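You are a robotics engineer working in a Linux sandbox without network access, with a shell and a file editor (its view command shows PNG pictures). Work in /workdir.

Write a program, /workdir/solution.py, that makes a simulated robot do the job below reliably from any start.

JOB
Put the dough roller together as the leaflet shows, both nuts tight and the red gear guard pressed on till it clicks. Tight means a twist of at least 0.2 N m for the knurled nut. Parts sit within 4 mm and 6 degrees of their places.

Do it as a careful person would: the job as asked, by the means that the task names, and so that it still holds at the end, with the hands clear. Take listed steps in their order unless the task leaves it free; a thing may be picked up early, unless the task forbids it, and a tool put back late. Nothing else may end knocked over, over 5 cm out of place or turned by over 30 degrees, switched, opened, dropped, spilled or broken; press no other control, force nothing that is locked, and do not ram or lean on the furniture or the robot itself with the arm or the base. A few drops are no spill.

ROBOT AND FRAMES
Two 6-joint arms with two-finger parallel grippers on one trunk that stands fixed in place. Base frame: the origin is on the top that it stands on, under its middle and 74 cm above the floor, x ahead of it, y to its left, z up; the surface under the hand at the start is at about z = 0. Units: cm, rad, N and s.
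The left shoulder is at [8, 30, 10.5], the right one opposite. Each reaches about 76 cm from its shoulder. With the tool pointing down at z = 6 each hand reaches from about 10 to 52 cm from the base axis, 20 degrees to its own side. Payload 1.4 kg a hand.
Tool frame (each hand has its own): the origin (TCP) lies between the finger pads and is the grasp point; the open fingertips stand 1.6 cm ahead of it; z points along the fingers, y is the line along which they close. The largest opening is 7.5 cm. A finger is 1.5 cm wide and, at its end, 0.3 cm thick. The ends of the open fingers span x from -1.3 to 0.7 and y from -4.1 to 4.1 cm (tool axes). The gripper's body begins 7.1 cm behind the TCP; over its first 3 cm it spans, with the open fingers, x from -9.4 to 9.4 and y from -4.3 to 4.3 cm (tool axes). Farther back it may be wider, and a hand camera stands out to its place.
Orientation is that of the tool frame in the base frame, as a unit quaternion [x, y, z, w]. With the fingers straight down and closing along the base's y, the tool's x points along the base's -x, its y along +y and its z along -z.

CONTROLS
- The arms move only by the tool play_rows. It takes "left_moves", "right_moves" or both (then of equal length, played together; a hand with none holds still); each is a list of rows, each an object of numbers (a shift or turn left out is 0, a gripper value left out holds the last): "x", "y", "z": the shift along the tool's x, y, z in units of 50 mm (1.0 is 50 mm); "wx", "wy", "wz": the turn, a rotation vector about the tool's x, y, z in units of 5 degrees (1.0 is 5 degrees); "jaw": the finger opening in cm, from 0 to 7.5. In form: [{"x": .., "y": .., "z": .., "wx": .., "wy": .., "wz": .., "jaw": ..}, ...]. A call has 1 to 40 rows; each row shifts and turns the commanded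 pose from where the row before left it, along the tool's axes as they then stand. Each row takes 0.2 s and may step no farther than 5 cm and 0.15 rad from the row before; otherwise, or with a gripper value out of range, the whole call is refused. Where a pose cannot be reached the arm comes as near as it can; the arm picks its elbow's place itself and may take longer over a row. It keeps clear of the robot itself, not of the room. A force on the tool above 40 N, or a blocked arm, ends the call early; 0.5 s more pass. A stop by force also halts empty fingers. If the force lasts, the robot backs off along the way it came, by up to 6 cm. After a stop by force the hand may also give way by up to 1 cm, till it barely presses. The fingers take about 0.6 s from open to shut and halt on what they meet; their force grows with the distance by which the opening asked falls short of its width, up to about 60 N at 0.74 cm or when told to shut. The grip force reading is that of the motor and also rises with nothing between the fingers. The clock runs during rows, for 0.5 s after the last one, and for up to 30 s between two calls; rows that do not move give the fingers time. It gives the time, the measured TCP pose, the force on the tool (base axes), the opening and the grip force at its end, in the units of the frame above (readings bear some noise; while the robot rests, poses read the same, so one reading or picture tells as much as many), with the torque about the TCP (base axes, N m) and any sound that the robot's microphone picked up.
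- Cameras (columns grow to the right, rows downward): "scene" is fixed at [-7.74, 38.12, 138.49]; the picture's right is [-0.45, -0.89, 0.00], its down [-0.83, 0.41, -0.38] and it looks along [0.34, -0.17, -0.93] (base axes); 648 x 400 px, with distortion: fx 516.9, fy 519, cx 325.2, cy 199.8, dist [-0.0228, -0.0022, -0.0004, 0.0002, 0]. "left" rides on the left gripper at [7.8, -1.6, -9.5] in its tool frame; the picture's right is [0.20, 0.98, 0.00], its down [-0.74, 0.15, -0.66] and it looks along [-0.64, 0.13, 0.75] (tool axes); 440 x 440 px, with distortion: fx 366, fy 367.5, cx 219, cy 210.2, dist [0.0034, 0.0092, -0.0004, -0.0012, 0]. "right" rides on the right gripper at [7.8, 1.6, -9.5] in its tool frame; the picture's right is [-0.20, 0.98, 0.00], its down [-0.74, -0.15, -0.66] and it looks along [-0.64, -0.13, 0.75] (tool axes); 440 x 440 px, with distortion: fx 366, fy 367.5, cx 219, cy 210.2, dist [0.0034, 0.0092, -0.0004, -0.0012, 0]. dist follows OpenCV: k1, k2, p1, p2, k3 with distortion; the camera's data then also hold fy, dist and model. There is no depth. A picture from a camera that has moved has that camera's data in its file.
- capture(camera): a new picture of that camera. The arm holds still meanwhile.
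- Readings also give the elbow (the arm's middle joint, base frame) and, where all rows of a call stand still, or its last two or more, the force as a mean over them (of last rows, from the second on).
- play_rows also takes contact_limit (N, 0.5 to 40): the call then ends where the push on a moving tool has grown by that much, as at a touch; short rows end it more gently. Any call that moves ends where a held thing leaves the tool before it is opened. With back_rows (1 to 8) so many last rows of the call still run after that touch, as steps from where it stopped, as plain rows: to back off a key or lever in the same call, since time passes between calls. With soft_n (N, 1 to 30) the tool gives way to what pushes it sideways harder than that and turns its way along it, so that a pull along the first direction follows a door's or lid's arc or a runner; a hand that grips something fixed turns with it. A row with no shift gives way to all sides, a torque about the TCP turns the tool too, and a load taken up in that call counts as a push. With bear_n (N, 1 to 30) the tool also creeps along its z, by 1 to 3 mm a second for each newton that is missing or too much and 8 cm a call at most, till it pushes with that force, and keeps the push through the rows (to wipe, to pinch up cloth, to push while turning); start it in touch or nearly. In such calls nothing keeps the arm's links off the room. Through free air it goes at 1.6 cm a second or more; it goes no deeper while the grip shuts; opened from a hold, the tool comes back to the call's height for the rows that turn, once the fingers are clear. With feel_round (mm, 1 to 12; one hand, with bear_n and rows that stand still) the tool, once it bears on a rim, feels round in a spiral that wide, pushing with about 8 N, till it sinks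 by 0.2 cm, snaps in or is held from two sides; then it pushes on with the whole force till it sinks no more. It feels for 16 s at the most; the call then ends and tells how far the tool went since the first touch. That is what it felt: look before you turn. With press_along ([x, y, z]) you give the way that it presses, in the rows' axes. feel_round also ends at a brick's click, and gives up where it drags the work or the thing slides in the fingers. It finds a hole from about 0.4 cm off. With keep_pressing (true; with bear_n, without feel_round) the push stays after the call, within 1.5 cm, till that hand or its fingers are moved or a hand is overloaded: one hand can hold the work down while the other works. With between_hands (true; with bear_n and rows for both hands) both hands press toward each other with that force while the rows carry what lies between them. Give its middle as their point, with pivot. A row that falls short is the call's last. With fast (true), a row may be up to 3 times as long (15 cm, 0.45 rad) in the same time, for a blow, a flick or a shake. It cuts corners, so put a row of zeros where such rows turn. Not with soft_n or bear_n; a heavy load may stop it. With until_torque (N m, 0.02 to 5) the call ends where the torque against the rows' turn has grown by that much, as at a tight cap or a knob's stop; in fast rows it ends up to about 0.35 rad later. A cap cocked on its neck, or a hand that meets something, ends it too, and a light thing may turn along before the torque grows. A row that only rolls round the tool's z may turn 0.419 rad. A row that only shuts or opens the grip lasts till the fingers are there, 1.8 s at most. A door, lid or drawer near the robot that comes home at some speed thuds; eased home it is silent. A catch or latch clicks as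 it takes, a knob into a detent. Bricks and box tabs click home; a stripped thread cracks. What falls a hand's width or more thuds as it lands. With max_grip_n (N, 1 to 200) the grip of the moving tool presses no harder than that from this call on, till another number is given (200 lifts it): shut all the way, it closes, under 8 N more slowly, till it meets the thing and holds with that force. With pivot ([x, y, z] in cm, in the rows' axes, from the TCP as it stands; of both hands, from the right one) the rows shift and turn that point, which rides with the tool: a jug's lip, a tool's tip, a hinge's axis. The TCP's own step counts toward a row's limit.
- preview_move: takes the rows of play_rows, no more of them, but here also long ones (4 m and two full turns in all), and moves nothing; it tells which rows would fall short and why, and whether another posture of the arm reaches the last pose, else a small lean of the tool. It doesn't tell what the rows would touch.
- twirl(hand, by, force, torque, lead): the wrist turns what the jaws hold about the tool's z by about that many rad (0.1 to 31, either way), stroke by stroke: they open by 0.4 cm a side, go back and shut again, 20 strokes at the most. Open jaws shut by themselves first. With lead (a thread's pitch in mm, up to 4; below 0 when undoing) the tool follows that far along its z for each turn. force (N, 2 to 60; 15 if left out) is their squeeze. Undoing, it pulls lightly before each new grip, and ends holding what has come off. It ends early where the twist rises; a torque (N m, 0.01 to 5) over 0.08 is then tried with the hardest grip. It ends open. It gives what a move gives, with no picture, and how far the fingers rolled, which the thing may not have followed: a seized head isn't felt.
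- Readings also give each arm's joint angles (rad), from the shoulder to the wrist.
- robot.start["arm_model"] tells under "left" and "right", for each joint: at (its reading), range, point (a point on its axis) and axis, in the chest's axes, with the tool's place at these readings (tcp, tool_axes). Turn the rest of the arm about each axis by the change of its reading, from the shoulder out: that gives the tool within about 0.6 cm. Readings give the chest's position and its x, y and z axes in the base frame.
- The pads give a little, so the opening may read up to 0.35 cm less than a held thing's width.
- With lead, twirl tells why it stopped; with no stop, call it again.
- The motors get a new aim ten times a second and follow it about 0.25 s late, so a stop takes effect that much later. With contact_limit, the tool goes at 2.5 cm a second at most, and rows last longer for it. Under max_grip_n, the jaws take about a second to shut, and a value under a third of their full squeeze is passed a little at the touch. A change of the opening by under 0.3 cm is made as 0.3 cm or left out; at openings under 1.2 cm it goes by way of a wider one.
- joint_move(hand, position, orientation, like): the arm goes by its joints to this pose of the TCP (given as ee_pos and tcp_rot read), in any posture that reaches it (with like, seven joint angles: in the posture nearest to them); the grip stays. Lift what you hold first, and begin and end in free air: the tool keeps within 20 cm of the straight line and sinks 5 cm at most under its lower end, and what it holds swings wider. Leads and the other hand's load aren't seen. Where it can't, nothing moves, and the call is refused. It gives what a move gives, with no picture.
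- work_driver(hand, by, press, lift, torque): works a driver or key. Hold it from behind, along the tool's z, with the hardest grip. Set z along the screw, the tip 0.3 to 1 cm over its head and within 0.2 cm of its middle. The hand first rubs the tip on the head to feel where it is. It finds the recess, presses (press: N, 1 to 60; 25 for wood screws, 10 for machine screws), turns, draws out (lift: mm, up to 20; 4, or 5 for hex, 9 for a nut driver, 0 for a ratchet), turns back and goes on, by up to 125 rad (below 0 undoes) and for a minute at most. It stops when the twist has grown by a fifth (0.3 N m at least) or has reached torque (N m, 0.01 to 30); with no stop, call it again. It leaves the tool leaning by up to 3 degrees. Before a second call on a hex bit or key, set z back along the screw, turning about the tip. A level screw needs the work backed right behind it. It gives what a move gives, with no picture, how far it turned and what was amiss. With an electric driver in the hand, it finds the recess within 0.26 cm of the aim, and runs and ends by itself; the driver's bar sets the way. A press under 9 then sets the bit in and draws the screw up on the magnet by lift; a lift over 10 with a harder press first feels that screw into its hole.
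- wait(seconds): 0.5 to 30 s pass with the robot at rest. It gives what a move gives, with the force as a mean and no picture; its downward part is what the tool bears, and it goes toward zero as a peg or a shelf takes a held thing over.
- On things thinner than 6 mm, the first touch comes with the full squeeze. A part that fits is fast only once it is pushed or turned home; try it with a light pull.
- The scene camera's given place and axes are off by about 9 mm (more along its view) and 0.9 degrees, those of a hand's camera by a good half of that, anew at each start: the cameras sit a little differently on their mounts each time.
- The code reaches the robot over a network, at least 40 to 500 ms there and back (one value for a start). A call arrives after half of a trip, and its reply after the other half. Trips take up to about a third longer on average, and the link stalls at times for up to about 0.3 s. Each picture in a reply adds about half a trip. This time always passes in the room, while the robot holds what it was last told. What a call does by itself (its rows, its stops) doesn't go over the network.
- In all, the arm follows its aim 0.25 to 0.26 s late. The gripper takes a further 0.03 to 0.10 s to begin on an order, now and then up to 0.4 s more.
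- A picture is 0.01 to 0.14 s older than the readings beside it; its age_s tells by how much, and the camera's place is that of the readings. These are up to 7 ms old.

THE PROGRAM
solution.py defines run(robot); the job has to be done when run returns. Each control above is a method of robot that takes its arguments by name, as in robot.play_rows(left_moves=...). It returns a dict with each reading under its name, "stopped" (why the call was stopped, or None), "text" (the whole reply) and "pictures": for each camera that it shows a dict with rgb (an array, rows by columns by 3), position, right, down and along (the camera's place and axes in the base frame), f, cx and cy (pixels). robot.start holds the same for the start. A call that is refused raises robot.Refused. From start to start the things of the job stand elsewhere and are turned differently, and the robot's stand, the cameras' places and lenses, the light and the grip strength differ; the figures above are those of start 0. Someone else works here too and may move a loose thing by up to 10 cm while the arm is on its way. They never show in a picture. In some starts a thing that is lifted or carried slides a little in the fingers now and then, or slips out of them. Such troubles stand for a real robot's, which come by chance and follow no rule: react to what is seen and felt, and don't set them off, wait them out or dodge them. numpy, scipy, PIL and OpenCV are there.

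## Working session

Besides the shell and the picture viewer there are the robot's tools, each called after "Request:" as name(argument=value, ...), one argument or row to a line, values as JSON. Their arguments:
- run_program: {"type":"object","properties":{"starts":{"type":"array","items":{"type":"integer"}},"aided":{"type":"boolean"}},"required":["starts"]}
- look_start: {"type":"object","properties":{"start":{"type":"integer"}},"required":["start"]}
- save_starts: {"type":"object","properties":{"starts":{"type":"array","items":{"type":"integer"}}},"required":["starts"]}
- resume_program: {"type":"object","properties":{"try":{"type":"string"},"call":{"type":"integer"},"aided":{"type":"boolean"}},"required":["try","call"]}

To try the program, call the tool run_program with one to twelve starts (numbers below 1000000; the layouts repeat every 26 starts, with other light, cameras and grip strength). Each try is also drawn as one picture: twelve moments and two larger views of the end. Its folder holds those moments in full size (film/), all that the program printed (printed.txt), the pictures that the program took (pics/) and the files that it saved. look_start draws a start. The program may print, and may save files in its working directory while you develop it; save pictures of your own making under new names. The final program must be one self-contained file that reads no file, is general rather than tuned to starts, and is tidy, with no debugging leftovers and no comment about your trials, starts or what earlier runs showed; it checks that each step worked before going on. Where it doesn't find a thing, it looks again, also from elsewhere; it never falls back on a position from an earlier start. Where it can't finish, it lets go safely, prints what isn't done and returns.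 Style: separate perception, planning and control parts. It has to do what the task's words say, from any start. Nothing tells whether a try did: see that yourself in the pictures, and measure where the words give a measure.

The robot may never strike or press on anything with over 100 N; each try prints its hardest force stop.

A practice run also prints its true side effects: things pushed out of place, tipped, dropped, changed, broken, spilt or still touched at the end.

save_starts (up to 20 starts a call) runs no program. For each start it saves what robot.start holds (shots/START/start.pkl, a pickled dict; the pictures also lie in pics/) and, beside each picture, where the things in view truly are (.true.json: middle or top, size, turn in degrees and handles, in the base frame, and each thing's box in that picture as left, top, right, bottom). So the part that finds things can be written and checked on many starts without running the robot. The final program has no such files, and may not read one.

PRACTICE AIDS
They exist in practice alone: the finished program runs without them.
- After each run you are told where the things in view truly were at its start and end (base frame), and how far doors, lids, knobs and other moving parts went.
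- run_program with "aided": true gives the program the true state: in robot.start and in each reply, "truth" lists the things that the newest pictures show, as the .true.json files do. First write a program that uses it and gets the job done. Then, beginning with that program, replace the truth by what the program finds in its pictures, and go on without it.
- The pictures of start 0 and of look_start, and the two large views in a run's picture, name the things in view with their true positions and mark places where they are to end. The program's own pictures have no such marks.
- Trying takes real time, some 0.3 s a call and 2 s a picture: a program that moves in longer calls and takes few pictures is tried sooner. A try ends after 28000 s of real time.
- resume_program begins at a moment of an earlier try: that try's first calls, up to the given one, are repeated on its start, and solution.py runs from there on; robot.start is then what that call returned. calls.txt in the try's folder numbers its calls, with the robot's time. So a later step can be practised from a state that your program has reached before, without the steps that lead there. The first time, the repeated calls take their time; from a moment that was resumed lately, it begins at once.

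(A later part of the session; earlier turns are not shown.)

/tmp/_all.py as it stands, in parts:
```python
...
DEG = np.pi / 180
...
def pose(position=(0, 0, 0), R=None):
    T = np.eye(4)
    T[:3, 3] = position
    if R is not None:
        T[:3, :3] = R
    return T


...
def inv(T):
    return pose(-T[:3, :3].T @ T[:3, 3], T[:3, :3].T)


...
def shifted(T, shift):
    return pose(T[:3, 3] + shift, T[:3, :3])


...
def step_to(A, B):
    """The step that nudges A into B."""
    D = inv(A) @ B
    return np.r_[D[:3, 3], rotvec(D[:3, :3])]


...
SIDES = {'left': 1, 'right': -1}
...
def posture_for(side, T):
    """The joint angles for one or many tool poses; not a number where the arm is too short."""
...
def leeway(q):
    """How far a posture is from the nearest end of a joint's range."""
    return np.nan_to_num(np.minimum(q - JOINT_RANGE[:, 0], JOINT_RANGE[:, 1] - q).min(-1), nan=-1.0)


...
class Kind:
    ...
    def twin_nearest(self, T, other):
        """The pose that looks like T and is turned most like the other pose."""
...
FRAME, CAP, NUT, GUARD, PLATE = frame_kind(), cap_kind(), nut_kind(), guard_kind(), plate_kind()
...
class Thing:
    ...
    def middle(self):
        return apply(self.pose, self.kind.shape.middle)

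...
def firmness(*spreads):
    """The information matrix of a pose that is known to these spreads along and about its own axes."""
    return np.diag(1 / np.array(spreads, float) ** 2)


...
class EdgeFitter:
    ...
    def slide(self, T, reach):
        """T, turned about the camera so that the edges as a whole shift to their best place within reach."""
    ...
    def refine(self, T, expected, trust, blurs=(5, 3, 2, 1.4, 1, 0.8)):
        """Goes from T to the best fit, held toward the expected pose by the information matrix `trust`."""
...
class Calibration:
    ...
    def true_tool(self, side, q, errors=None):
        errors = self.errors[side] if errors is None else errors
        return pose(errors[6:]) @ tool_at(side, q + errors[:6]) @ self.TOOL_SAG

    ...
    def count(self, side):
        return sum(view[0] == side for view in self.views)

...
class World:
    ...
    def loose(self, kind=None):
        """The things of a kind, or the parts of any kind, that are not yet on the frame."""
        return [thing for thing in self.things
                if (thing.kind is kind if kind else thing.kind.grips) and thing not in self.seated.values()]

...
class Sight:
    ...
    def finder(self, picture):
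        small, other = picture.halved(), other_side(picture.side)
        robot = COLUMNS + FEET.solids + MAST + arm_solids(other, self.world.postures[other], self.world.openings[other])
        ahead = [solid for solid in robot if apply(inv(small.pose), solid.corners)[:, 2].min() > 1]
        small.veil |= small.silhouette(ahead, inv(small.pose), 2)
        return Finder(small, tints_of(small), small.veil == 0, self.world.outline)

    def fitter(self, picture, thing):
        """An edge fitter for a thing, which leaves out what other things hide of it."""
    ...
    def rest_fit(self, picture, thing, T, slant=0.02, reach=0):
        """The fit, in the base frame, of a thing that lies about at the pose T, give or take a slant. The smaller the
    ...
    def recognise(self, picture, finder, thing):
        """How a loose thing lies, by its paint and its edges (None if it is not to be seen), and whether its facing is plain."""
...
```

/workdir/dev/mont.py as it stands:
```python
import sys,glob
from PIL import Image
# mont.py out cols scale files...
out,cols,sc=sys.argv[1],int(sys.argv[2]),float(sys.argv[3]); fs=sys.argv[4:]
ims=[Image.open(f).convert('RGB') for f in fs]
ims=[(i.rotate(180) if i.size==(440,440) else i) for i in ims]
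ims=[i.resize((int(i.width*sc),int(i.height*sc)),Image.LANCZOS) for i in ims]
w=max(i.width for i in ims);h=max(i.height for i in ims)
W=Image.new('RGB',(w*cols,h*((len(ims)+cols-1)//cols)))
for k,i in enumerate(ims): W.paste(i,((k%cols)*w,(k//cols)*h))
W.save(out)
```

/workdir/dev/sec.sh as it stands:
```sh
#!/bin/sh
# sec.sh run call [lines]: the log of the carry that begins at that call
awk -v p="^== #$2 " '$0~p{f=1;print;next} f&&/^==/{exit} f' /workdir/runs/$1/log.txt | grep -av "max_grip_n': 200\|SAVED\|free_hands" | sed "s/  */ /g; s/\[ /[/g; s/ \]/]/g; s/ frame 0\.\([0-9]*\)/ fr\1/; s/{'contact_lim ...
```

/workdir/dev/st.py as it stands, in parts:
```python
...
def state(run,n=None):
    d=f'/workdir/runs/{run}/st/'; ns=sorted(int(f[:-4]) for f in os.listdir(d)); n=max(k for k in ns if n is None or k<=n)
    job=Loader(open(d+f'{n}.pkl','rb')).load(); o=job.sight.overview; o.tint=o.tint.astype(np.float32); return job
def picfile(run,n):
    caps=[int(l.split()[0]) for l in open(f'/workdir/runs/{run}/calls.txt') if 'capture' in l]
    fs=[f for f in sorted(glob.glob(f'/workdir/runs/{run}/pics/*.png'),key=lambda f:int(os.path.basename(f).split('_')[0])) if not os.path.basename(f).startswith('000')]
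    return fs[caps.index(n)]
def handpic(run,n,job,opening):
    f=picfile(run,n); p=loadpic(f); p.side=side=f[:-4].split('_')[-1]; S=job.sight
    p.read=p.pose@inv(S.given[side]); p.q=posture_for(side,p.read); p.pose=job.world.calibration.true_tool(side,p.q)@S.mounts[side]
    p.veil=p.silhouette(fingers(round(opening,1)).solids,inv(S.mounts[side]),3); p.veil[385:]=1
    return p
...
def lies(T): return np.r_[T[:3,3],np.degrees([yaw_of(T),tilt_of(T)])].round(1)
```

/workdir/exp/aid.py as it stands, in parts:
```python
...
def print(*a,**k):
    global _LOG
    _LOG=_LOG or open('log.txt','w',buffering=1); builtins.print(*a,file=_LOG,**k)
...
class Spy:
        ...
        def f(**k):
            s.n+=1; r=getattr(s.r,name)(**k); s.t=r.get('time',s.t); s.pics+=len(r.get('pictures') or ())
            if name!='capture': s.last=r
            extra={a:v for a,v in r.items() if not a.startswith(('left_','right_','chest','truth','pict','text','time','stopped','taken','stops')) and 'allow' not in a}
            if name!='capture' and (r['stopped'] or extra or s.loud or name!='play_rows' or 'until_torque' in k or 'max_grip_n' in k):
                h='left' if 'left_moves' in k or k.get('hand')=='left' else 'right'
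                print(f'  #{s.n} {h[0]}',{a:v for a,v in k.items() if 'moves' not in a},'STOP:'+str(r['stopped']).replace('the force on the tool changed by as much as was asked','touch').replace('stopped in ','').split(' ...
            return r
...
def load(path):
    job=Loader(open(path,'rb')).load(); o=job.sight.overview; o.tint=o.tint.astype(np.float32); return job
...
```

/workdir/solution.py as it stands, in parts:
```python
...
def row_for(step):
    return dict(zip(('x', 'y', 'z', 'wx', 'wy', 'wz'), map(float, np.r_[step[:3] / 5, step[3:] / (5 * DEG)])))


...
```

```bash
cd /workdir; cat src/c_parts.py; cat dev/st.py
```

```text
# ======================================================================================
# The things on the table, and the leaflet's steps
# ======================================================================================

BOTH = (-1, 1)
UPRIGHT_X, UPRIGHT_TOP, STUD_Y, STUD_TOP, SLOT_FLOOR = 7.1, 11.19, -2.5, 13.8, 4.5
WING_TOP, PLATE_Y, PLATE_PIN_TOP, BASE_TOP, BLOCK_TOP = 7.39, 6.61, 8.6, 1.4, 2.8
NUT_WIDTH = 2.7
HALF_TURN = pose(R=rot_z(np.pi))


@dataclass(eq=False)
class Grip:
    """The tool's pose in a part's axes, the part's width there, and how much the grip is disliked."""
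    pose: np.ndarray
    width: float
    cost: float


@dataclass(eq=False)
class Kind:
    """`twins` are the turns that leave it looking the same, `usual` the ways it is laid out, `rests` the ways it can lie
    on the bare table, and `behind` is what stands unseen behind it. `turning` holds the grips for setting it upright."""
    name: str
    shape: Shape
    count: int = 1
    twins: list = field(default_factory=lambda: [np.eye(4)])
    rests: list = field(default_factory=lambda: [np.eye(4)])
    grips: list = field(default_factory=list)
    turning: list = field(default_factory=list)
    usual: list = None
    round_about: int = None
    behind: list = field(default_factory=list)

    def __post_init__(self):
        self.usual = self.usual or self.rests[:1]
        self.ways = self.usual + [rest for rest in self.rests if rest is not self.usual[0]]

    def is_upright(self, T):
        return not self.turning or max((T @ twin)[2, 2] for twin in self.twins) > 0.8

    def period(self, rest):
        """The least turn on the table after which it looks the same, when it lies in this way."""
        if self.round_about is not None and abs(rest[2, self.round_about]) > 0.99:
            return 1e-3
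        return np.pi if self.round_about is None and len(self.twins) > 1 and abs(rest[2, 2]) > 0.999 else 2 * np.pi

    def lie_alike(self, T, other):
        shift, turn = distance(*(place @ pose(self.shape.middle) for place in (self.twin_nearest(T, other), other)))
        return shift < 2.0 and turn < 22 * DEG

    def twin_nearest(self, T, other):
        """The pose that looks like T and is turned most like the other pose."""
        if self.round_about is None:
            return max((T @ twin for twin in self.twins), key=lambda t: np.trace(t[:3, :3].T @ other[:3, :3]))
        D = T[:3, :3].T @ other[:3, :3]
        i, j = (self.round_about + 1) % 3, (self.round_about + 2) % 3
        return T @ pose(R=turns(self.round_about, np.arctan2(D[j, i] - D[i, j], D[i, i] + D[j, j])))


def lying(shape, *rotations):
    return [pose((0, 0, -(shape.corners @ R.T)[:, 2].min()), R) for R in rotations]


def grips_at(tip, across, toward, width, cost=0.0, pitches=(0, 10, 20, 30, 40, 46, 51, -10, -20, -30, -36, -41)):
    """Grips that close along `across` with the fingertips at `tip`, pointing about along `toward`."""
    grips = []
    across, toward = np.array(across, float), np.array(toward, float)
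    for s, pitch in itertools.product(BOTH, pitches):
        R = np.c_[np.cross(s * across, toward), s * across, toward] @ rot_y(-pitch * DEG)
        point = np.array(tip) - toward * 0.5 * abs(np.sin(pitch * DEG))
        grips.append(Grip(pose(point - R @ [0.13, 0, FINGERTIP], R), width, cost + (pitch / 20) ** 2 + (pitch < 0) * 0.3))
    return grips


def grips_round(point, across, toward, width, angles=(37.5, 52.5)):
    """Grips that close along `across` with the pads on a point, at these angles from `toward` and its quarter turns."""
    return [Grip(pose(point, np.c_[np.cross(s * across, toward), s * across, toward] @ rot_y((a + quarter) * DEG))
                 @ pose((0, 0, 0.6 - FINGERTIP)), width, 0.8) for s in BOTH for a in angles for quarter in range(0, 360, 90)]


X, Y, Z = np.eye(3)
ON_SIDE, ON_FACE, UPSIDE_DOWN = rot_x(np.pi / 2), rot_y(np.pi / 2), rot_x(np.pi)


def frame_kind():
    solids = [box((-9.89, 12.39), (-8.39, 8.39), (0.16, 1.38), 'blue'), box((9.0, 11.04), (-2.15, 2.15), (1.38, BLOCK_TOP), 'red')]
    for x in (-UPRIGHT_X, UPRIGHT_X):
        xs = (x - 0.776, x + 0.776)
        solids += [box(xs, (-3.565, 3.565), (1.38, 4.48), 'blue'),
                   rod((x, STUD_Y), 0.26, 2, UPRIGHT_TOP, STUD_TOP, 'steel', sides=12),
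                   rod((x, -STUD_Y), 0.26, 2, UPRIGHT_TOP, 12.2, 'steel', sides=12)]
        for s in BOTH:
            wing = [(s * 3.565, 4.07), (s * 3.565, WING_TOP), (s * 8.775, WING_TOP), (s * 8.775, 6.7)]
            solids += [box(xs, (s * 1.338, s * 3.565), (4.48, UPRIGHT_TOP), 'blue'), prism(wing, 0, *xs, 'blue'),
                       rod((x, s * PLATE_Y), 0.26, 2, WING_TOP, PLATE_PIN_TOP, 'steel', sides=12)]
    label = ring([(-5.04, -8.03), (5.04, -8.03), (5.04, -6.0), (-5.04, -6.0)], 2, 1.38)
    return Kind('frame', Shape(solids, [label], 0.25))


def bearing_kind(name, height, paint, tips):
    floor, solids = height - 1.44, []
    for xs, half in (((-1.2, -0.89), 1.79), ((-0.89, 0.89), 1.23), ((0.89, 1.2), 1.79)):
        solids.append(box(xs, (-half, half), (0.04, floor), paint))
        for s in BOTH:
            outline = [(0.675, floor), (half, floor), (half, height - 0.03), (0.855, height - 0.03), (0.675, height - 0.36)]
            solids.append(prism(np.array(outline) * [s, 1], 0, *xs, paint))
    shape = Shape(solids, spacing=0.1)
    grips = [grip for y, z, cost in tips for grip in grips_at((0, y, z), X, -Z, 2.4, cost)]
    grips += [grip for x in (-1.05, 1.05) for grip in grips_at((x, 0, tips[0][1]), Y, -Z, 3.6, 2.0)]
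    turning = grips_round((0, 0, min(height / 2, floor - 0.1)), X, -Z, 2.4) + grips_round(shape.middle, Y, -Z, 3.6)
    return Kind(name, shape, 2, [np.eye(4), HALF_TURN], lying(shape, np.eye(3), ON_SIDE, ON_FACE, UPSIDE_DOWN), grips, turning)


def roll_kind(name, wheel):
    solids = [rod((0, 0), 2.0, 0, -5.58, 5.58, 'steel', sides=32), rod((0, 0), 2.2, 0, 9.4, 10.4, 'white'),
              rod((0, 0), 0.6, 0, -11.7 if wheel else -8.6, 9.4, 'steel', sides=16)]
    solids += [rod((0, 0), 2.0, 0, s * 5.58, s * 5.78, 'steel', 1.8, sides=32) for s in BOTH]
    if wheel:
        solids.append(rod((0, 0), 3.92, 0, -12.75, -11.7, 'black', sides=32))
    grips = [grip for x in (0, -1.2, 1.2, -2.4, 2.4) for grip in grips_at((x, 0, -1.0), Y, -Z, 4.0, 0.25 * x * x)]
    twins = [pose(R=rot_x(a * DEG)) for a in (0, 15, -15, 30, -30, 45, -45)]
    shape = Shape(solids)
    return Kind(name, shape, 1, twins, lying(shape, rot_y((4.4 if wheel else -0.7) * DEG)), grips, usual=[pose((0, 0, 4.6))], round_about=0)


def cap_kind():
    holes = [ring(circle((0, s * STUD_Y), 0.378, 16), 2, z) for s in BOTH for z in (0, 1.2)]
    shape = Shape([box((-0.89, 0.89), (-3.785, 3.785), (0, 1.2), 'steel')], holes, 0.1)
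    grips = [grip for y, cost in ((STUD_Y, 0), (-STUD_Y, 0.5)) for grip in grips_at((0, y, 0.2), X, -Z, 1.8, cost)]
    turning = grips_round((0, 2.9, 0.6), X, -Z, 1.8) + grips_round((0, 3.1, 0.6), Z, X, 1.2)
    twins = [turn @ flip for turn in (np.eye(4), HALF_TURN) for flip in (np.eye(4), pose((0, 0, 1.2), UPSIDE_DOWN))]
    return Kind('cap', shape, 2, twins, lying(shape, np.eye(3), ON_FACE, ON_SIDE), grips, turning)


def nut_kind():
    solids = [rod((0, 0), 0.75, 2, 0, 0.62, 'brass'), rod((0, 0), 1.394, 2, 0.62, 1.57, 'brass', sides=32),
              rod((0, 0), 0.837, 2, 1.69, 1.7, 'steel')]
    shape = Shape(solids, [ring(circle((0, 0), 0.327), 2, z) for z in (0, 1.7)], 0.08)
    twins = [pose(R=rot_z(a * DEG)) for a in range(0, 360, 20)]
    rests = lying(shape, np.eye(3), UPSIDE_DOWN, ON_FACE, rot_y(45 * DEG))
    grips = grips_at((0, 0, 0.35), Y, -Z, NUT_WIDTH)[:12] + grips_at((0, 0, 0.75), Y, -Z, NUT_WIDTH, 1.0, (47, 52))[:2]
    return Kind('nut', shape, 2, twins, rests, grips, grips_round((0, 0, 1.05), Y, -Z, NUT_WIDTH)[:8], round_about=2)


def guard_kind():
    shape = Shape([box((0.99, 1.23), (-2.77, 2.77), (0, 11.88), 'red'), box((-1.23, 1.23), (-2.77, 2.77), (11.64, 11.88), 'red')]
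                  + [box((-1.23, 1.23), (s * 2.53, s * 2.77), (0, 11.88), 'red') for s in BOTH])
    grips = [grip for x, z, cost in ((0.2, 9.6, 0), (0.6, 10.4, 0.5), (0.2, 8.0, 0.5), (0.9, 10.8, 1.2), (0.7, 8.8, 0.8), (-0.3, 10.4, 0.8))
             for grip in grips_at((x, 0, z), Y, -Z, 5.6, cost, range(-70, 50, 10))]
    grips += [grip for s in BOTH for grip in grips_at((0, s * 1.9, 10.9), X, -Z, 2.5, 2.0, range(-30, 70, 10))]
    turning = [grip for z in (1.8, 6.0, 10.0) for grip in grips_round((0.2, 0, z), Y, -Z, 5.6, range(0, 90, 15))]
    turning += [grip for s in BOTH for grip in grips_round((0, s * 2.3, 11.2), X, -Z, 2.5, range(0, 90, 15))]
    rests = lying(shape, np.eye(3), ON_FACE, ON_FACE.T, ON_SIDE, ON_SIDE.T, UPSIDE_DOWN)
    return Kind('guard', shape, 1, rests=rests, grips=grips, turning=turning)


def plate_kind():
    holes = [ring(circle((s * UPRIGHT_X, 0), 0.39, 16), 2, 0.48) for s in BOTH]
    shape = Shape([box((-8, 8), (-2.5, 2.5), (0.02, 0.48), 'white')]
                  + [box((s * 5.41, s * 5.78), (-2.5, 2.5), (0.48, 1.68), 'white') for s in BOTH], holes)
    grips = [grip for x in (0, -1.5, 1.5) for grip in grips_at((x, 0, 0.04), Y, -Z, 5.0, 0.6 + 0.3 * x * x)]
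    grips += [grip for s in BOTH for y in (0, -1.0, 1.0, -2.0, 2.0)
              for grip in grips_at((s * 5.6, y, 0.68), X, -Z, 0.4, 0.3 * y * y, (0, 10, 20, 27, 32, 36, 40, -10, -20))]
    usual = lying(shape, np.eye(3), rot_x(15 * DEG), rot_y(7 * DEG)) + [pose(1.2 * UP)]
    return Kind('plate', shape, 2, [np.eye(4), HALF_TURN], usual[:1], grips, usual=usual)


def roll_rest_kind():
    solids = [box((-8.5, 8.5), (-6, 6), (0, 0.4), 'brown')]
    for x, y in itertools.product((-6.9, 6.9), (-4.5, 4.5)):
        solids.append(box((x - 0.5, x + 0.5), (y - 1.2, y + 1.2), (0.4, 4.0), 'brown'))
        solids += [box((x - 0.5, x + 0.5), (y + s * 0.7, y + s * 1.2), (4.0, 4.8), 'brown') for s in BOTH]
    return Kind('roll rest', Shape(solids, spacing=0.3), twins=[np.eye(4), HALF_TURN])


def plate_rest_kind():
    solids = [box((s * 3.5, s * 4.5), (-7.2, 7.2), (0, 1.2), 'brown') for s in BOTH] + [box((-3.5, 3.5), (-0.5, 0.5), (0, 0.8), 'brown')]
    return Kind('plate rest', Shape(solids, spacing=0.3), twins=[np.eye(4), HALF_TURN])


def leaflet_kind():
    sheet = prism([(0, 0), (0.6, 0), (13.6, 26.5), (13, 26.7)], 0, -21, 21, 'steel')
    prop = prism([(8, 15), (19.5, 0), (8, 0)], 0, -19, 19, 'steel')
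    return Kind('leaflet', Shape([sheet], spacing=0.6), behind=[prop, box((-150, 150), (19, 40), (0, 150), 'wall')])


FRAME, CAP, NUT, GUARD, PLATE = frame_kind(), cap_kind(), nut_kind(), guard_kind(), plate_kind()
SHORT_BEARING = bearing_kind('short bearing', 2.4, 'brass', [(0, 0.22, 0), (1.2, 0.9, 1.0), (-1.2, 0.9, 1.0), (1.5, 0.9, 2.0), (-1.5, 0.9, 2.0)])
TALL_BEARING = bearing_kind('tall bearing', 4.2, 'black', [(0, 1.7, 0)])
PLAIN_ROLL, WHEEL_ROLL = roll_kind('plain roll', False), roll_kind('handwheel roll', True)
ROLL_REST, PLATE_REST, LEAFLET = roll_rest_kind(), plate_rest_kind(), leaflet_kind()
ROLLING_PIN = Kind('rolling pin', Shape([rod((0, 2.75), 2.75, 0, -13, 13, 'wood'), rod((0, 2.75), 1.3, 0, -21, 21, 'wood')], spacing=0.5),
                   twins=[np.eye(4), HALF_TURN])
BY_SIZE = [[LEAFLET], [FRAME], [WHEEL_ROLL, PLAIN_ROLL, PLATE], [GUARD], [ROLL_REST], [PLATE_REST], [ROLLING_PIN],
           [CAP, TALL_BEARING, SHORT_BEARING, NUT]]


@dataclass(eq=False)
class Step:
    """A part's place in the frame's axes. `way` holds the shifts from that place, in their order, through which the
    part comes to it; at the last one it is still free. `catch` is how far above its place a thread or clip stops it."""
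    kind: Kind
    seat: np.ndarray
    way: list
    catch: float = 0.0

    @property
    def legs(self):
        return list(zip(self.way, self.way[1:] + [np.r_[self.way[-1][:2], self.catch]]))


def straight_down(kind, x, y, z, *levels, catch=0.0):
    return Step(kind, pose((x, y, z)), [UP * (level - z) for level in levels], catch)


# The steps in the leaflet's order; those within one list may come in either order.
ENDS = (-UPRIGHT_X, UPRIGHT_X)
STAGES = [
    [straight_down(SHORT_BEARING, x, 0, SLOT_FLOOR, UPRIGHT_TOP + 0.45) for x in ENDS],
    [straight_down(PLAIN_ROLL, 0, 0, SLOT_FLOOR + 1.56, UPRIGHT_TOP + 1.2, SLOT_FLOOR + 4.6)],
    [straight_down(TALL_BEARING, x, 0, SLOT_FLOOR + 2.4, UPRIGHT_TOP + 0.45) for x in ENDS],
    [straight_down(WHEEL_ROLL, 0, 0, SLOT_FLOOR + 5.76, UPRIGHT_TOP + 1.9)],
    [straight_down(CAP, x, 0, UPRIGHT_TOP, STUD_TOP + 0.4) for x in ENDS],
    [straight_down(NUT, x, STUD_Y, UPRIGHT_TOP + 1.2, STUD_TOP + 0.4, catch=0.6) for x in ENDS],
    [Step(GUARD, pose((10.15, 0, BASE_TOP)), [np.array([2.0, 0, 2.3]), np.array([0.35, 0, 2.3])], catch=0.6)],
    [straight_down(PLATE, 0, s * PLATE_Y, WING_TOP + 0.2, PLATE_PIN_TOP + 0.7) for s in BOTH]]


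@dataclass(eq=False)
class Thing:
    """Something on the table. `exact` tells that a hand's camera has measured it since it last moved."""
    kind: Kind
    pose: np.ndarray
    exact: bool = False

    @property
    def middle(self):
        return apply(self.pose, self.kind.shape.middle)

    @property
    def lowest(self):
        return apply(self.pose, self.kind.shape.corners)[:, 2].min()

    @property
    def extent(self):
        """The corners of the box around it."""
        return apply(self.pose, list(itertools.product(*zip(self.kind.shape.low, self.kind.shape.high))))

    @property
    def bulk(self):
        """The solids to keep clear of."""
        return [solid.moved(self.pose) for solid in self.kind.shape.solids + self.kind.behind]
"""dev: load saved job states and pictures of a run (current src)"""
from lib import *
import re,copyreg
KINDS=[k for g in BY_SIZE for k in g]; FLAT=[s for g in STAGES for s in g]; STATIC=KINDS+FLAT+[g for k in KINDS for g in k.grips+k.turning]
class Loader(pickle.Unpickler):
    def persistent_load(s,i): return None if i=='spy' else STATIC[min(i,len(STATIC)-1)] if isinstance(i,int) else globals()[i[1:]]
    def find_class(s,m,n): return globals()[n] if n in globals() and m not in sys.modules else super().find_class(m,n)
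def state(run,n=None):
    d=f'/workdir/runs/{run}/st/'; ns=sorted(int(f[:-4]) for f in os.listdir(d)); n=max(k for k in ns if n is None or k<=n)
    job=Loader(open(d+f'{n}.pkl','rb')).load(); o=job.sight.overview; o.tint=o.tint.astype(np.float32); return job
def picfile(run,n):
    caps=[int(l.split()[0]) for l in open(f'/workdir/runs/{run}/calls.txt') if 'capture' in l]
    fs=[f for f in sorted(glob.glob(f'/workdir/runs/{run}/pics/*.png'),key=lambda f:int(os.path.basename(f).split('_')[0])) if not os.path.basename(f).startswith('000')]
    return fs[caps.index(n)]
def handpic(run,n,job,opening):
    f=picfile(run,n); p=loadpic(f); p.side=side=f[:-4].split('_')[-1]; S=job.sight
    p.read=p.pose@inv(S.given[side]); p.q=posture_for(side,p.read); p.pose=job.world.calibration.true_tool(side,p.q)@S.mounts[side]
    p.veil=p.silhouette(fingers(round(opening,1)).solids,inv(S.mounts[side]),3); p.veil[385:]=1
    return p
def nums(s): return np.array([float(x) for x in re.findall(r'-?\d+\.?\d*',s)])
def helds(run,name):
    """(call, hold pose, width) of the held pictures of a kind"""
    kind=None
    for l in open(f'/workdir/runs/{run}/log.txt'):
        if l.startswith('=='): kind=name in l and 'carry' in l; w=float(l.split()[-1]) if kind else 0
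        elif kind and ' held True' in l:
            v=nums(l[l.index('['):]); yield int(l.split()[0][1:]),pose(v[:3],rot_of(np.radians(v[3:]))),w
def lies(T): return np.r_[T[:3,3],np.degrees([yaw_of(T),tilt_of(T)])].round(1)
```

```bash
cd /workdir; awk '/^SAVED 5[3-4]/{f=1} f&&/^== #573/{exit} f' runs/032_start29/log.txt | sed "s/  */ /g" | cut -c1-170 | head -60; grep -a "^5[4-6][0-9] " runs/032_start29/calls.txt | cut -c1-100; grep -a -B14 "^== #597" runs/032_start30/log.txt | sed "s/  */ /g" | cut -c1-170; dev/sec.sh 032_start30 597 12
```

```text
SAVED 549 t1182 cpu 127
 #552 recognise plate rest True 0.58/329 [44.9 6.6 -0.1 97.9 2.1] 
 #552 recognise plate True 0.70/687 [50.3 9.1 1.2 31.2 12.1] 
== #552 t1187 carry plate left cost 6.2 final from [ 50.3 9.1 1.2 -148.8 12.1] to [ 22.8 39.1 7.6 -88.9 0. ] grip [ -5.6 -1.8 2.4 -109.2 109.2 31.3] 0.4
 #554 thing plate False 0.21/334 [ 50.3 9.1 1.2 -148.8 12.1]
Setback: the plate is not where the hand expects it
 #554 free_hands
SAVED 556 t1200 cpu 132
 #559 recognise plate True 0.70/693 [ 50.2 9.1 1.4 -149.2 12. ] 
== #559 t1207 carry plate left cost 6.1 final from [50.2 9.1 1.4 30.8 12. ] to [22.8 39.1 7.6 91.1 0. ] grip [ 5.6 0.9 2.4 106.7 106.7 -34.7] 0.4
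 #561 thing plate False 0.20/318 [50.2 9.1 1.4 30.8 12. ]
Setback: the plate is not where the hand expects it
 #561 free_hands
SAVED 563 t1220 cpu 138
 #566 recognise plate True 0.70/694 [50.2 9. 1.3 31. 12. ] 
== #566 t1228 carry plate left cost 6.8 final from [50.2 9. 1.3 31. 12. ] to [22.8 39.1 7.6 91.1 0. ] grip [ 5.6 2.8 2.4 109.2 109.2 -31.3] 0.4
 #568 thing plate False 0.21/368 [50.2 9. 1.3 31. 12. ]
Setback: the plate is not where the hand expects it
 #568 free_hands
SAVED 570 t1241 cpu 144
 #573 recognise plate True 0.70/691 [50.2 9.1 1.4 30.9 12. ] 
540 1167.5 s capture
541 1172.7 s play_rows
542 1172.8 s capture
543 1177.7 s play_rows
544 1177.7 s capture
545 1179.4 s play_rows
546 1179.5 s capture
547 1181.0 s play_rows
548 1182.0 s play_rows
549 1182.1 s capture
550 1182.5 s capture
551 1187.0 s play_rows
552 1187.1 s capture
553 1192.6 s play_rows
554 1192.7 s capture
555 1194.3 s play_rows
556 1200.2 s play_rows
557 1200.3 s capture
558 1207.4 s play_rows
559 1207.5 s capture
560 1212.6 s play_rows
561 1212.7 s capture
562 1214.3 s play_rows
563 1220.5 s play_rows
564 1220.6 s capture
565 1227.8 s play_rows
566 1227.9 s capture
567 1233.1 s play_rows
568 1233.2 s capture
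569 1234.8 s play_rows
 #585 held True 0.77/252 [ 1.61 5.62 1.87 -122.49 -121.36 15.51]
 off z9.3 [-0.05 -0.09 -0.18] 0.9deg frame 0.67/22 F [-0.2 -0.6 0.3]
 #586 tap 
 #587 held True 0.78/234 [ 1.65 5.61 1.85 -122.18 -120.68 15.69]
 off z7.6 [-0. 0.04 0.77] 1.3deg frame 0.00/0 F [1.6 2.1 2. ]
 #588 l {'contact_limit': 8} STOP:row 4 (left hand): touch [28.53, 47.04, 9.92] F [-2.4, -0.2, 0.8] M [-0.06, 0.14, -0.1] o 0.32 
 #589 felt miss [0.11 0.03 0.82] [0.5 0.4 7.3]
 #590 held True 0.78/221 [ 1.56 5.62 1.81 -122.35 -121.86 15.37]
 off z7.6 [-0.04 0.14 0.26] 1.2deg frame 0.00/0 F [0.5 0.4 7.3]
 #593 frame l 0.71/63 [24.1 39.8 0. 6.2 0. ]
 #593 thing plate True 0.66/283 [23.4 46.6 7.8 4.9 1.5]
 off_seat [ 0.08 0.22 0.21 -1.4 -0.41 -1.33]
SAVED 593 t1219 cpu 105
 #597 recognise plate True 0.74/664 [ 52.9 -2. 1.2 -128.6 3.7] 
== #597 t1228 carry plate left cost 5.8 final from [52.9 -2. 1.2 51.4 3.7] to [ 24.8 33.2 7.6 -173.8 0. ] grip [ -5.6 0.6 2.4 112.2 112.2 -26.9] 0.4
== #597 t1228 carry plate left cost 5.8 final from [52.9 -2. 1.2 51.4 3.7] to [24.8 33.2 7.6 -173.8 0.] grip [-5.6 0.6 2.4 112.2 112.2 -26.9] 0.4
 #599 thing plate False 0.18/413 [52.9 -2. 1.2 51.4 3.7]
Setback: the plate is not where the hand expects it
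 #604 recognise plate True 0.73/666 [52.8 -2. 1.3 -128.8 3.6] 
```

```bash
cd /workdir/dev; cat > _t.py <<'E'
from st import *
for run,ns in (('032_start29',(552,554,559,561)),('032_start30',(597,599,604))):
    for n in ns: print(run,n,picfile(run,n))
    job=state(run,ns[0]); c=job.world.calibration
    print({s:c.count(s) for s in SIDES},{s:(np.r_[c.errors[s][:6]/DEG,c.errors[s][6:]]).round(1) for s in SIDES})
E
python _t.py
```

```text
032_start29 552 /workdir/runs/032_start29/pics/599_left.png
032_start29 554 /workdir/runs/032_start29/pics/601_left.png
032_start29 559 /workdir/runs/032_start29/pics/606_left.png
032_start29 561 /workdir/runs/032_start29/pics/608_left.png
{'left': 30, 'right': 0} {'left': array([-0. , -0.3,  0.1, -3.3,  0.1,  1.2, -1.1, -0.1,  0.1]), 'right': array([ 0.,  0., -0., -0., -0., -0., -0., -0.,  0.])}
032_start30 597 /workdir/runs/032_start30/pics/646_left.png
032_start30 599 /workdir/runs/032_start30/pics/648_left.png
032_start30 604 /workdir/runs/032_start30/pics/653_left.png
{'left': 28, 'right': 0} {'left': array([-0.5, -0.5,  0.6, -4.4, -1.4,  1.8, -1.1,  0.1,  0.2]), 'right': array([ 0., -0.,  0.,  0.,  0.,  0., -0., -0., -0.])}
```

```bash
cd /workdir/dev; cat > _t.py <<'E'
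from st import *
import json
for run,ns in (('032_start29',(552,554,559,561,566,568)),('032_start30',(597,599,604,606))):
    job=state(run,ns[0]); c=job.world.calibration
    for n in ns:
        try: p=handpic(run,n,job,3)
        except ValueError: continue
        print(run,n,np.degrees(p.q).round(1),leeway(p.q).round(3),lies(p.pose),json.load(open(picfile(run,n)[:-4]+'.json')).get('age_s'))
E
python _t.py; cd ..; python dev/mont.py /tmp/m.png 3 0.55 runs/032_start29/ov/{552,554,561}.jpg runs/032_start30/ov/{597,599,606}.jpg; grep -a "plate" runs/032_start29/*.txt | grep -av "log.txt" | head
```

```text
032_start29 552 [ 27.8  35.9  52.8  84.   94.  -18.3] 0.069 [ 34.7  17.   22.6  57.8 128.4] 0.027
032_start29 554 [ 16.2  64.4  19.3  85.5  72.8 -41.3] 0.044 [ 47.6  22.   12.9  42.1 117.8] 0.014
032_start29 559 [ 21.4  32.6  56.5  81.8  84.  -25.7] 0.107 [ 35.8  20.9  22.6  55.  125.3] 0.027
032_start29 561 [ 15.9  62.4  25.1  80.1  69.7 -40.8] 0.137 [ 48.1  21.5  11.8  41.5 114.8] 0.032
032_start29 566 [ 21.6  32.3  57.   81.6  84.2 -25.4] 0.112 [ 35.7  20.7  22.6  55.1 125.3] 0.045
032_start29 568 [ 15.2  65.   19.5  87.6  71.9 -42.5] 0.007 [ 47.3  23.   12.6  42.  119.4] 0.026
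032_start30 597 [35.  40.2 45.3 80.3 90.1 22.1] 0.133 [ 32.6   3.6  21.5  89.6 123.3] 0.07
032_start30 599 [41.2  nan  nan  nan 95.1 -1.1] -1.0 [nan nan nan nan nan] 0.066
032_start30 604 [ 42.9  38.8  46.3  80.6 106.5 -42.1] 0.127 [ 37.9  11.3  23.9  23.6 125.6] 0.084
032_start30 606 [41.4 63.  23.5 69.1 95.5 -1.9] 0.139 [ 39.5  -0.9  11.4  61.2 109.7] 0.08
```

View /tmp/m.png

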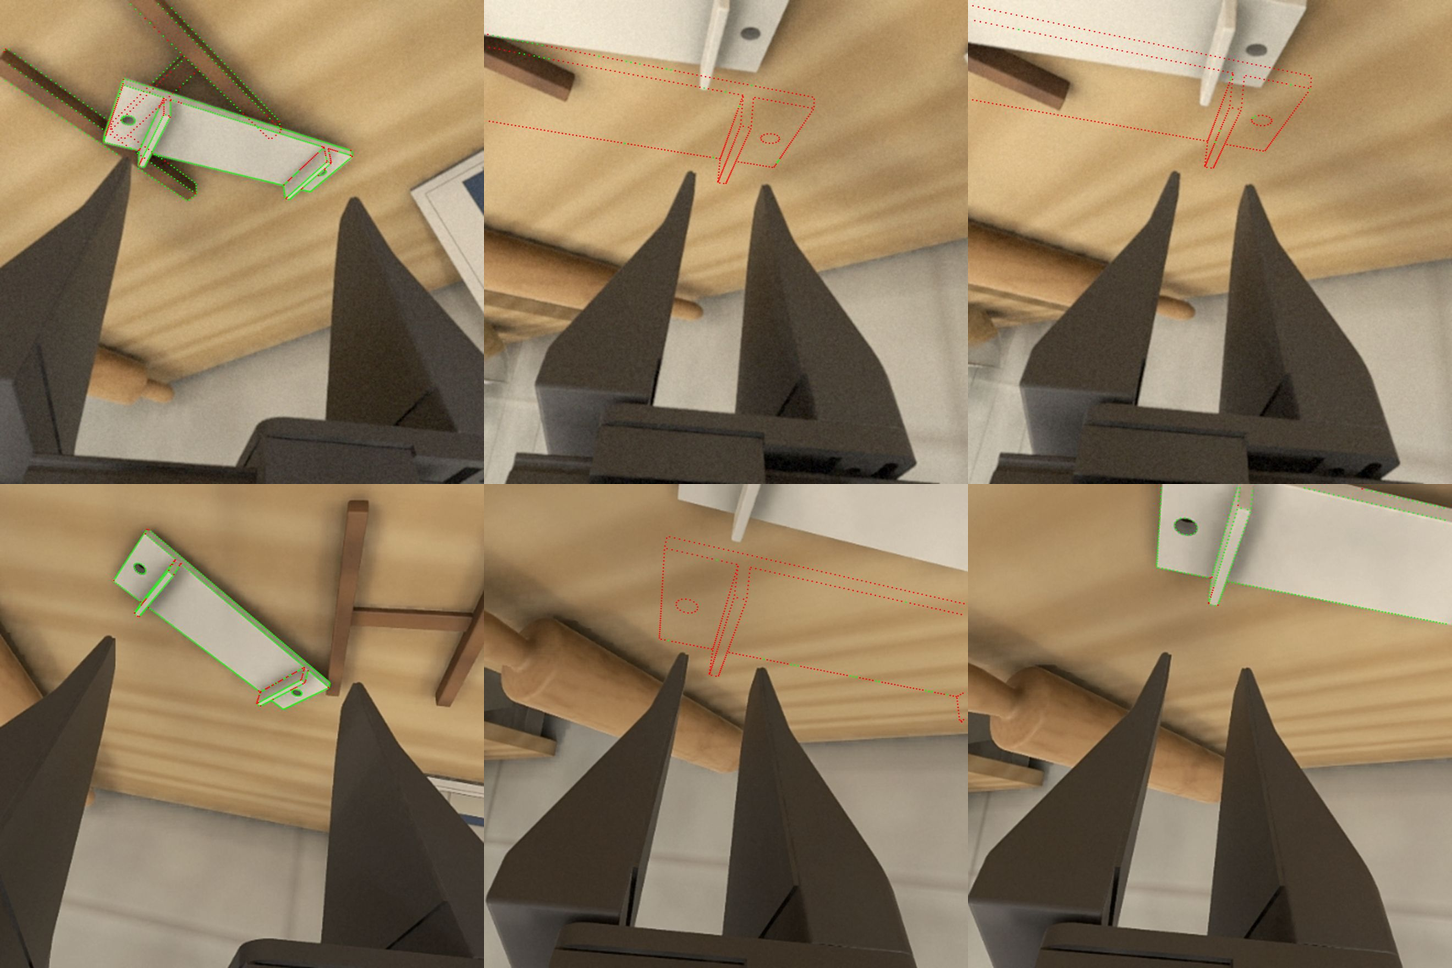

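```bash
cd /workdir/dev; cat > _t.py <<'E'
from st import *
import json
for run,ns,s in (('032_start29',(552,554,561,568),29),('032_start30',(597,599,604,606),30)):
    job=state(run,ns[0]); c=job.world.calibration; S=job.sight
    tr=json.load(open(glob.glob(f'/workdir/shots/{s}/**/*scene.true.json',recursive=True)[0]))
    for t in (tr if isinstance(tr,list) else tr.get('things',tr)):
        if 'plate' in str(t.get('name')): print({k:v for k,v in t.items() if k!='box'})
    th=min(job.world.loose(PLATE),key=lambda t:t.middle[1]); 
    T0=None
    for n in ns:
        p=handpic(run,n,job,3 if n not in (552,597,604) else 7.5)
        if not np.isfinite(p.q).all():
            p.pose=p.read@S.mounts[p.side]; print('nan posture; raw')
        if T0 is None: T0=S.recognise(p,S.finder(p),th)[0]; th.pose=T0
        best=max((S.rest_fit(p,th,T0,0.02,r) for r in (0,40,80,130)),key=lambda f:f.support)
        print(run,n,'read',lies(p.read),'cal',lies(p.pose@inv(S.mounts[p.side])),'fit',round(best.support,2),lies(PLATE.twin_nearest(best.pose,T0)))
E
python _t.py; grep -a "^55[3-4] \|^59[89] " ../runs/032_start29/calls.txt ../runs/032_start30/calls.txt; ls ../runs/032_start29
```

```text
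{'name': 'feed plate', 'centre': [50.2, 9.4, 2.0], 'size': [16.0, 5.0, 1.8], 'yaw': 31.0, 'tilt': 13, 'foot_top_z': [0.0, 4.1]}
{'name': 'feed plate', 'centre': [48.0, 29.5, 0.9], 'size': [16.0, 5.0, 1.8], 'yaw': 64.0, 'tilt': 0, 'foot_top_z': [0.0, 1.8]}
{'name': 'plate rest', 'centre': [44.8, 7.1, 0.6], 'size': [9.0, 14.4, 1.2], 'yaw': -82.0, 'tilt': 0, 'foot_top_z': [0.0, 1.2]}
032_start29 552 read [ 43.2  13.3  14.2 133.9 171.7] cal [ 43.3  12.5  14.6 135.  168.5] fit 0.69 [50.2  9.1  1.3 31.1 12.1]
032_start29 554 read [ 54.2  13.8   6.2 121.9 159.7] cal [ 54.4  13.3   6.8 122.3 157.8] fit 0.56 [47.1 11.6  0.8 32.7 13.6]
032_start29 561 read [ 54.7  12.9   5.6 122.4 156.4] cal [ 55.   12.5   6.3 122.7 154.5] fit 0.75 [48.7 11.1  1.  31.3 16. ]
032_start29 568 read [ 53.5  14.7   5.7 122.3 160.3] cal [ 53.8  14.2   6.2 122.7 158.7] fit 0.27 [47.2 12.3  0.7 29.7 14.1]
{'name': 'feed plate', 'centre': [58.2, 35.5, 0.9], 'size': [16.0, 5.0, 1.8], 'yaw': -160.0, 'tilt': 0, 'foot_top_z': [0.0, 1.8]}
{'name': 'feed plate', 'centre': [51.7, -1.4, 1.6], 'size': [16.0, 5.0, 1.8], 'yaw': -124.0, 'tilt': 17, 'foot_top_z': [0.0, 3.2]}
{'name': 'plate rest', 'centre': [49.4, 10.2, 0.6], 'size': [9.0, 14.4, 1.2], 'yaw': -85.0, 'tilt': 0, 'foot_top_z': [0.0, 1.2]}
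032_start30 597 read [ 41.9   2.9  14.3 167.7 165.8] cal [ 42.1   1.9  15.  170.4 161.5] fit 0.74 [  52.8   -2.     1.2 -128.8    3.6]
nan posture; raw
032_start30 599 read [ 48.5  -5.2   5.1 137.6 157.5] cal [ 48.5  -5.2   5.1 137.6 157.5] fit 0.32 [  58.9   -3.2    2.6 -119.8    4.9]
032_start30 604 read [ 44.    5.   16.5  97.1 158.3] cal [ 43.8   4.   17.   98.8 156.3] fit 0.73 [  52.8   -2.     1.3 -129.     3.5]
032_start30 606 read [ 48.8  -5.4   6.3 136.5 155. ] cal [ 48.8  -6.5   7.4 138.9 151.1] fit 0.81 [  52.7   -1.6    0.7 -128.6    4.4]
../runs/032_start29/calls.txt:553 1192.6 s play_rows
../runs/032_start29/calls.txt:554 1192.7 s capture
../runs/032_start29/calls.txt:598 1326.0 s play_rows
../runs/032_start29/calls.txt:599 1327.2 s play_rows
../runs/032_start30/calls.txt:553 1157.8 s play_rows
../runs/032_start30/calls.txt:554 1158.0 s capture
../runs/032_start30/calls.txt:598 1233.0 s play_rows
../runs/032_start30/calls.txt:599 1233.2 s capture
calls.txt
film
film.png
log.txt
ov
pics
printed.txt
solution.py
st
```

```bash
cd /workdir/dev; cat > _t.py <<'E'
from st import *
import json
for run,ns,s in (('032_start29',(552,554,561,568,575,582,589),29),('032_start30',(597,599,604,606),30)):
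    job=state(run,ns[0]); c=job.world.calibration; S=job.sight
    th=min(job.world.loose(PLATE),key=lambda t:t.middle[1]); 
    T0=None
    for n in ns:
        p=handpic(run,n,job,3 if n not in (552,597,604) else 7.5)
        if not np.isfinite(p.q).all():
            p.q=posture_for('left',shifted(p.read,[-.3,.2,-.1])); p.pose=c.true_tool('left',p.q)@S.mounts[p.side]; print('nan posture',p.q)
        if T0 is None: T0=S.recognise(p,S.finder(p),th)[0]; th.pose=T0
        f=S.fitter(p,th); best=None
        for d in (0,3,6,9,12):
            q=p.q.copy(); q[3]-=d*DEG; T=inv(c.true_tool('left',q)@S.mounts['left'])@T0
            fit=f.refine(f.slide(T,30),T,firmness(2,2,2,.2,.2,.2),(8,6,4,3,2,1.4,1,.8))
            if best is None or fit.support>best.support: best=fit
        true=T0@inv(best.pose)@inv(S.mounts['left'])
        qt=posture_for('left',pose(-c.errors['left'][6:])@true@inv(c.TOOL_SAG))
        print(run,n,round(best.support,2),'q',np.degrees(p.q).round(1),'tool err',step_to(c.true_tool('left',p.q),true)[:3].round(1),np.degrees(step_to(c.true_tool('left',p.q),true)[3:]).round(1),'dq',np.degrees(qt-p.q).round(1))
E
python _t.py
```

```text
032_start29 552 0.7 q [ 27.8  35.9  52.8  84.   94.  -18.3] tool err [-0.1 -0.1  0.1] [-0.2  0.1 -0.1] dq [ 0.1 -0.2  0.1 -3.4  0.4  1.4]
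032_start29 554 0.77 q [ 16.2  64.4  19.3  85.5  72.8 -41.3] tool err [-2.4  0.9 -2. ] [-3.6 -4.5  1.5] dq [0.2 nan nan nan 0.  1.7]
032_start29 561 0.75 q [ 15.9  62.4  25.1  80.1  69.7 -40.8] tool err [-1.6  0.4 -1.3] [-2.7 -3.2  1.2] dq [ 0.2 -3.6  3.  -7.5  0.1  1.7]
032_start29 568 0.7 q [ 15.2  65.   19.5  87.6  71.9 -42.5] tool err [-2.7  0.9 -2.6] [-4.4 -5.2  1.9] dq [0.2 nan nan nan 0.  1.7]
032_start29 575 0.38 q [ 15.9  65.7  20.2  83.2  69.4 -40.6] tool err [-3.3  3.1 -0.7] [-4.1 -9.4  2.4] dq [-1.5  nan  nan  nan -3.2  1.4]
032_start29 582 0.75 q [ 16.5  64.1  22.6  79.9  69.2 -39.7] tool err [-2.6  0.7 -2.3] [-3.7 -5.5  2.2] dq [-0.1 -4.7  2.8 -8.6 -0.4  1.5]
032_start29 589 0.73 q [ 15.4  64.1  22.   85.7  71.9 -42. ] tool err [-2.6  0.7 -2.6] [-4.3 -5.   2. ] dq [0.2 nan nan nan 0.1 1.6]
032_start30 597 0.74 q [35.  40.2 45.3 80.3 90.1 22.1] tool err [ 0.1 -0.1  0.1] [-0.2 -0.3 -0.1] dq [-0.3 -1.   1.6 -5.2 -1.   2.1]
nan posture [ 0.721  1.094  0.466  1.199  1.66  -0.018]
032_start30 599 0.83 q [41.3 62.7 26.7 68.7 95.1 -1. ] tool err [-3.4  0.1 -2.5] [-0.7 -6.4 -0.6] dq [-0.2  nan  nan  nan -0.4  2.2]
032_start30 604 0.73 q [ 42.9  38.8  46.3  80.6 106.5 -42.1] tool err [-0.  -0.2  0.1] [-0.6  0.3 -0.3] dq [-0.1 -1.   2.1 -5.4 -0.7  2.4]
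032_start30 606 0.81 q [41.4 63.  23.5 69.1 95.5 -1.9] tool err [-0.4 -0.2 -0.3] [-0.4 -1.8  0.2] dq [-0.1 -4.4  7.8 -9.4 -0.8  1.8]
```

```bash
cd /workdir; cp solution.py /tmp/sol_keep.py; cat src/*.py > /tmp/base.py; python - <<'E'
s=open('/tmp/base.py').read()
s+='''

def run(robot):
    np.set_printoptions(precision=2, suppress=True, linewidth=200)
    def show(r,tag):
        print(tag, r['time'], r['left_ee_pos'], np.degrees(np.delete(r['left_joint angles'],2)).round(1), r['left_contact_force'], r['left_wrist_torque'], r['left_elbow'], [k for k in r if 'reach' in k])
    show(robot.start,'start')
    robot.capture(camera='left'); show(robot.wait(seconds=2),'wait'); robot.capture(camera='left'); robot.capture(camera='scene')
    r=robot.start
    for k in range(6):
        R=Rotation.from_quat(r['left_tcp_rot']).as_matrix(); d=R.T@np.array([-0.94,0.33,0])*(0.6 if k<4 else 1.5)
        r=robot.play_rows(left_moves=[row_for(np.r_[d,0,0,0])]); show(r,'in'); robot.capture(camera='left')
    for k in range(6):
        R=Rotation.from_quat(r['left_tcp_rot']).as_matrix(); d=-R.T@np.array([-0.94,0.33,0])*(0.6 if k>1 else 1.5)
        r=robot.play_rows(left_moves=[row_for(np.r_[d,0,0,0])]); show(r,'out'); robot.capture(camera='left')
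'''
open('solution.py','w').write(s)
E
```

```text
(no output)
```

Request:
resume_program(
  try="032_start29",
  call=553,
)

```text
start 29: the program ran to its end; ended at 1207 s after 28 calls; force stops 0; side effects: none; picture: runs/033_start29/film.png
truly, at the start (base frame, cm): roller frame middle [29.1, 38.1, 6.9], turned -89.0 degrees; short bearing middle [10.3, 45.5, 1.2], turned -170.0 degrees; tall bearing middle [5.6, 15.6, 2.1], turned -82.0 degrees; bearing cap middle [26.9, 1.5, 0.6], turned 131.0 degrees; short bearing middle [11.3, 21.7, 1.2], turned -155.0 degrees; tall bearing middle [11.0, -2.8, 2.1], turned 135.0 degrees; bearing cap middle [35.3, -9.5, 0.6], turned 52.0 degrees; plain roll middle [34.9, 63.7, 4.6], turned -82.0 degrees; handwheel roll middle [43.5, 67.1, 4.6], turned -82.0 degrees; feed plate middle [50.2, 9.4, 2.0], turned 31.0 degrees; feed plate middle [48.0, 29.5, 0.9], turned 64.0 degrees; knurled nut middle [22.0, 69.6, 0.9], turned -155.0 degrees; knurled nut middle [12.0, 55.5, 0.9], turned -93.0 degrees; gear guard middle [27.4, 68.1, 6.0], turned -171.0 degrees; rolling pin middle [61.6, -23.0, 2.8], turned 0.0 degrees; plate rest middle [44.8, 7.1, 0.6], turned -82.0 degrees
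truly, at the end (base frame, cm): roller frame middle [29.1, 38.1, 6.9], turned -89.0 degrees; bearing cap middle [29.2, 32.2, 11.8], turned 92.0 degrees; tall bearing middle [29.3, 32.1, 9.0], turned -89.0 degrees; bearing cap middle [28.9, 46.4, 11.8], turned 91.0 degrees; plain roll middle [29.1, 38.4, 6.1], turned -89.0 degrees; handwheel roll middle [29.2, 40.6, 10.3], turned -89.0 degrees; feed plate middle [50.2, 9.4, 2.0], turned 31.0 degrees; feed plate middle [35.8, 39.5, 8.3], turned 91.0 degrees; knurled nut middle [26.8, 32.2, 13.2], turned -116.0 degrees; knurled nut middle [26.4, 46.4, 13.2], turned -98.0 degrees; gear guard middle [29.3, 29.2, 7.4], turned -89.0 degrees; plate rest middle [44.8, 7.1, 0.6], turned -82.0 degrees; leaflet middle [69.5, 40.7, 13.3], turned -80.0 degrees; rolling pin middle [61.6, -23.0, 2.8], turned 0.0 degrees
start 1192.6 [54.11, 13.78, 5.79] [ 16.2  66.4  16.3  87.2  72.7 -41.2] [-0.3, 0.2, 0.7] [0.09, 0.08, 0.0] [31.2, 22.68, 21.11] []
wait 1195.4 [54.29, 13.71, 6.07] [ 16.2  66.1  16.2  86.8  72.8 -41.2] [0.4, -0.2, 1.1] [0.07, 0.08, 0.04] [31.09, 22.7, 21.2] []
in 1196.4 [54.25, 13.89, 6.07] [ 16.   59.2  29.9  79.   72.7 -41.4] [7.3, -2.0, 1.1] [0.03, 0.09, 0.1] [29.7, 23.2, 24.0] []
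in 1197.4 [53.69, 14.02, 5.79] [ 16.1  55.4  37.9  74.9  72.7 -41.3] [-4.1, 0.9, -1.2] [-0.01, -0.09, 0.0] [28.8, 23.41, 25.51] []
in 1198.3 [52.87, 14.27, 5.2] [ 16.   53.5  42.6  73.4  72.7 -41.4] [-0.1, -0.3, -0.2] [0.0, -0.03, 0.01] [28.28, 23.6, 26.19] []
in 1199.2 [52.42, 14.47, 5.59] [ 16.   50.6  47.   71.3  72.7 -41.4] [-5.2, 0.2, -1.9] [-0.01, -0.05, 0.01] [27.5, 23.8, 27.2] []
in 1200.3 [50.95, 14.9, 5.51] [ 16.   45.5  56.4  67.2  72.7 -41.5] [7.6, -0.9, 1.4] [0.02, 0.0, 0.0] [25.98, 24.31, 29.01] []
in 1201.2 [49.65, 15.41, 5.65] [ 15.8  41.2  63.4  64.4  72.7 -41.6] [6.5, -1.2, 0.0] [0.07, 0.04, 0.03] [24.69, 24.71, 30.4] []
out 1202.2 [50.87, 14.99, 6.21] [ 15.9  44.3  56.9  67.2  72.7 -41.6] [-5.5, 1.1, -1.3] [0.03, -0.04, 0.02] [25.7, 24.4, 29.41] []
out 1203.1 [52.3, 14.49, 6.11] [ 16.   49.8  47.3  71.4  72.7 -41.5] [-3.8, 1.0, -0.8] [0.0, -0.02, 0.02] [27.32, 23.89, 27.5] []
out 1204.1 [52.92, 14.32, 6.2] [ 16.   52.3  42.8  73.4  72.7 -41.5] [-2.5, 0.4, -0.5] [0.02, 0.0, 0.01] [28.01, 23.69, 26.69] []
out 1205.0 [53.48, 14.12, 6.17] [ 16.   55.4  37.   76.2  72.7 -41.5] [-8.4, 2.2, -1.9] [0.08, -0.07, 0.02] [28.81, 23.5, 25.49] []
out 1206.0 [53.96, 13.93, 5.93] [ 16.1  59.9  29.   80.3  72.7 -41.5] [0.5, -0.7, 0.5] [0.01, 0.02, -0.01] [29.9, 23.09, 23.8] []
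out 1206.9 [54.15, 13.86, 5.39] [ 16.1  66.   17.9  86.2  72.7 -41.5] [1.1, 0.4, -0.2] [0.02, 0.08, 0.02] [31.11, 22.79, 21.2] []
```

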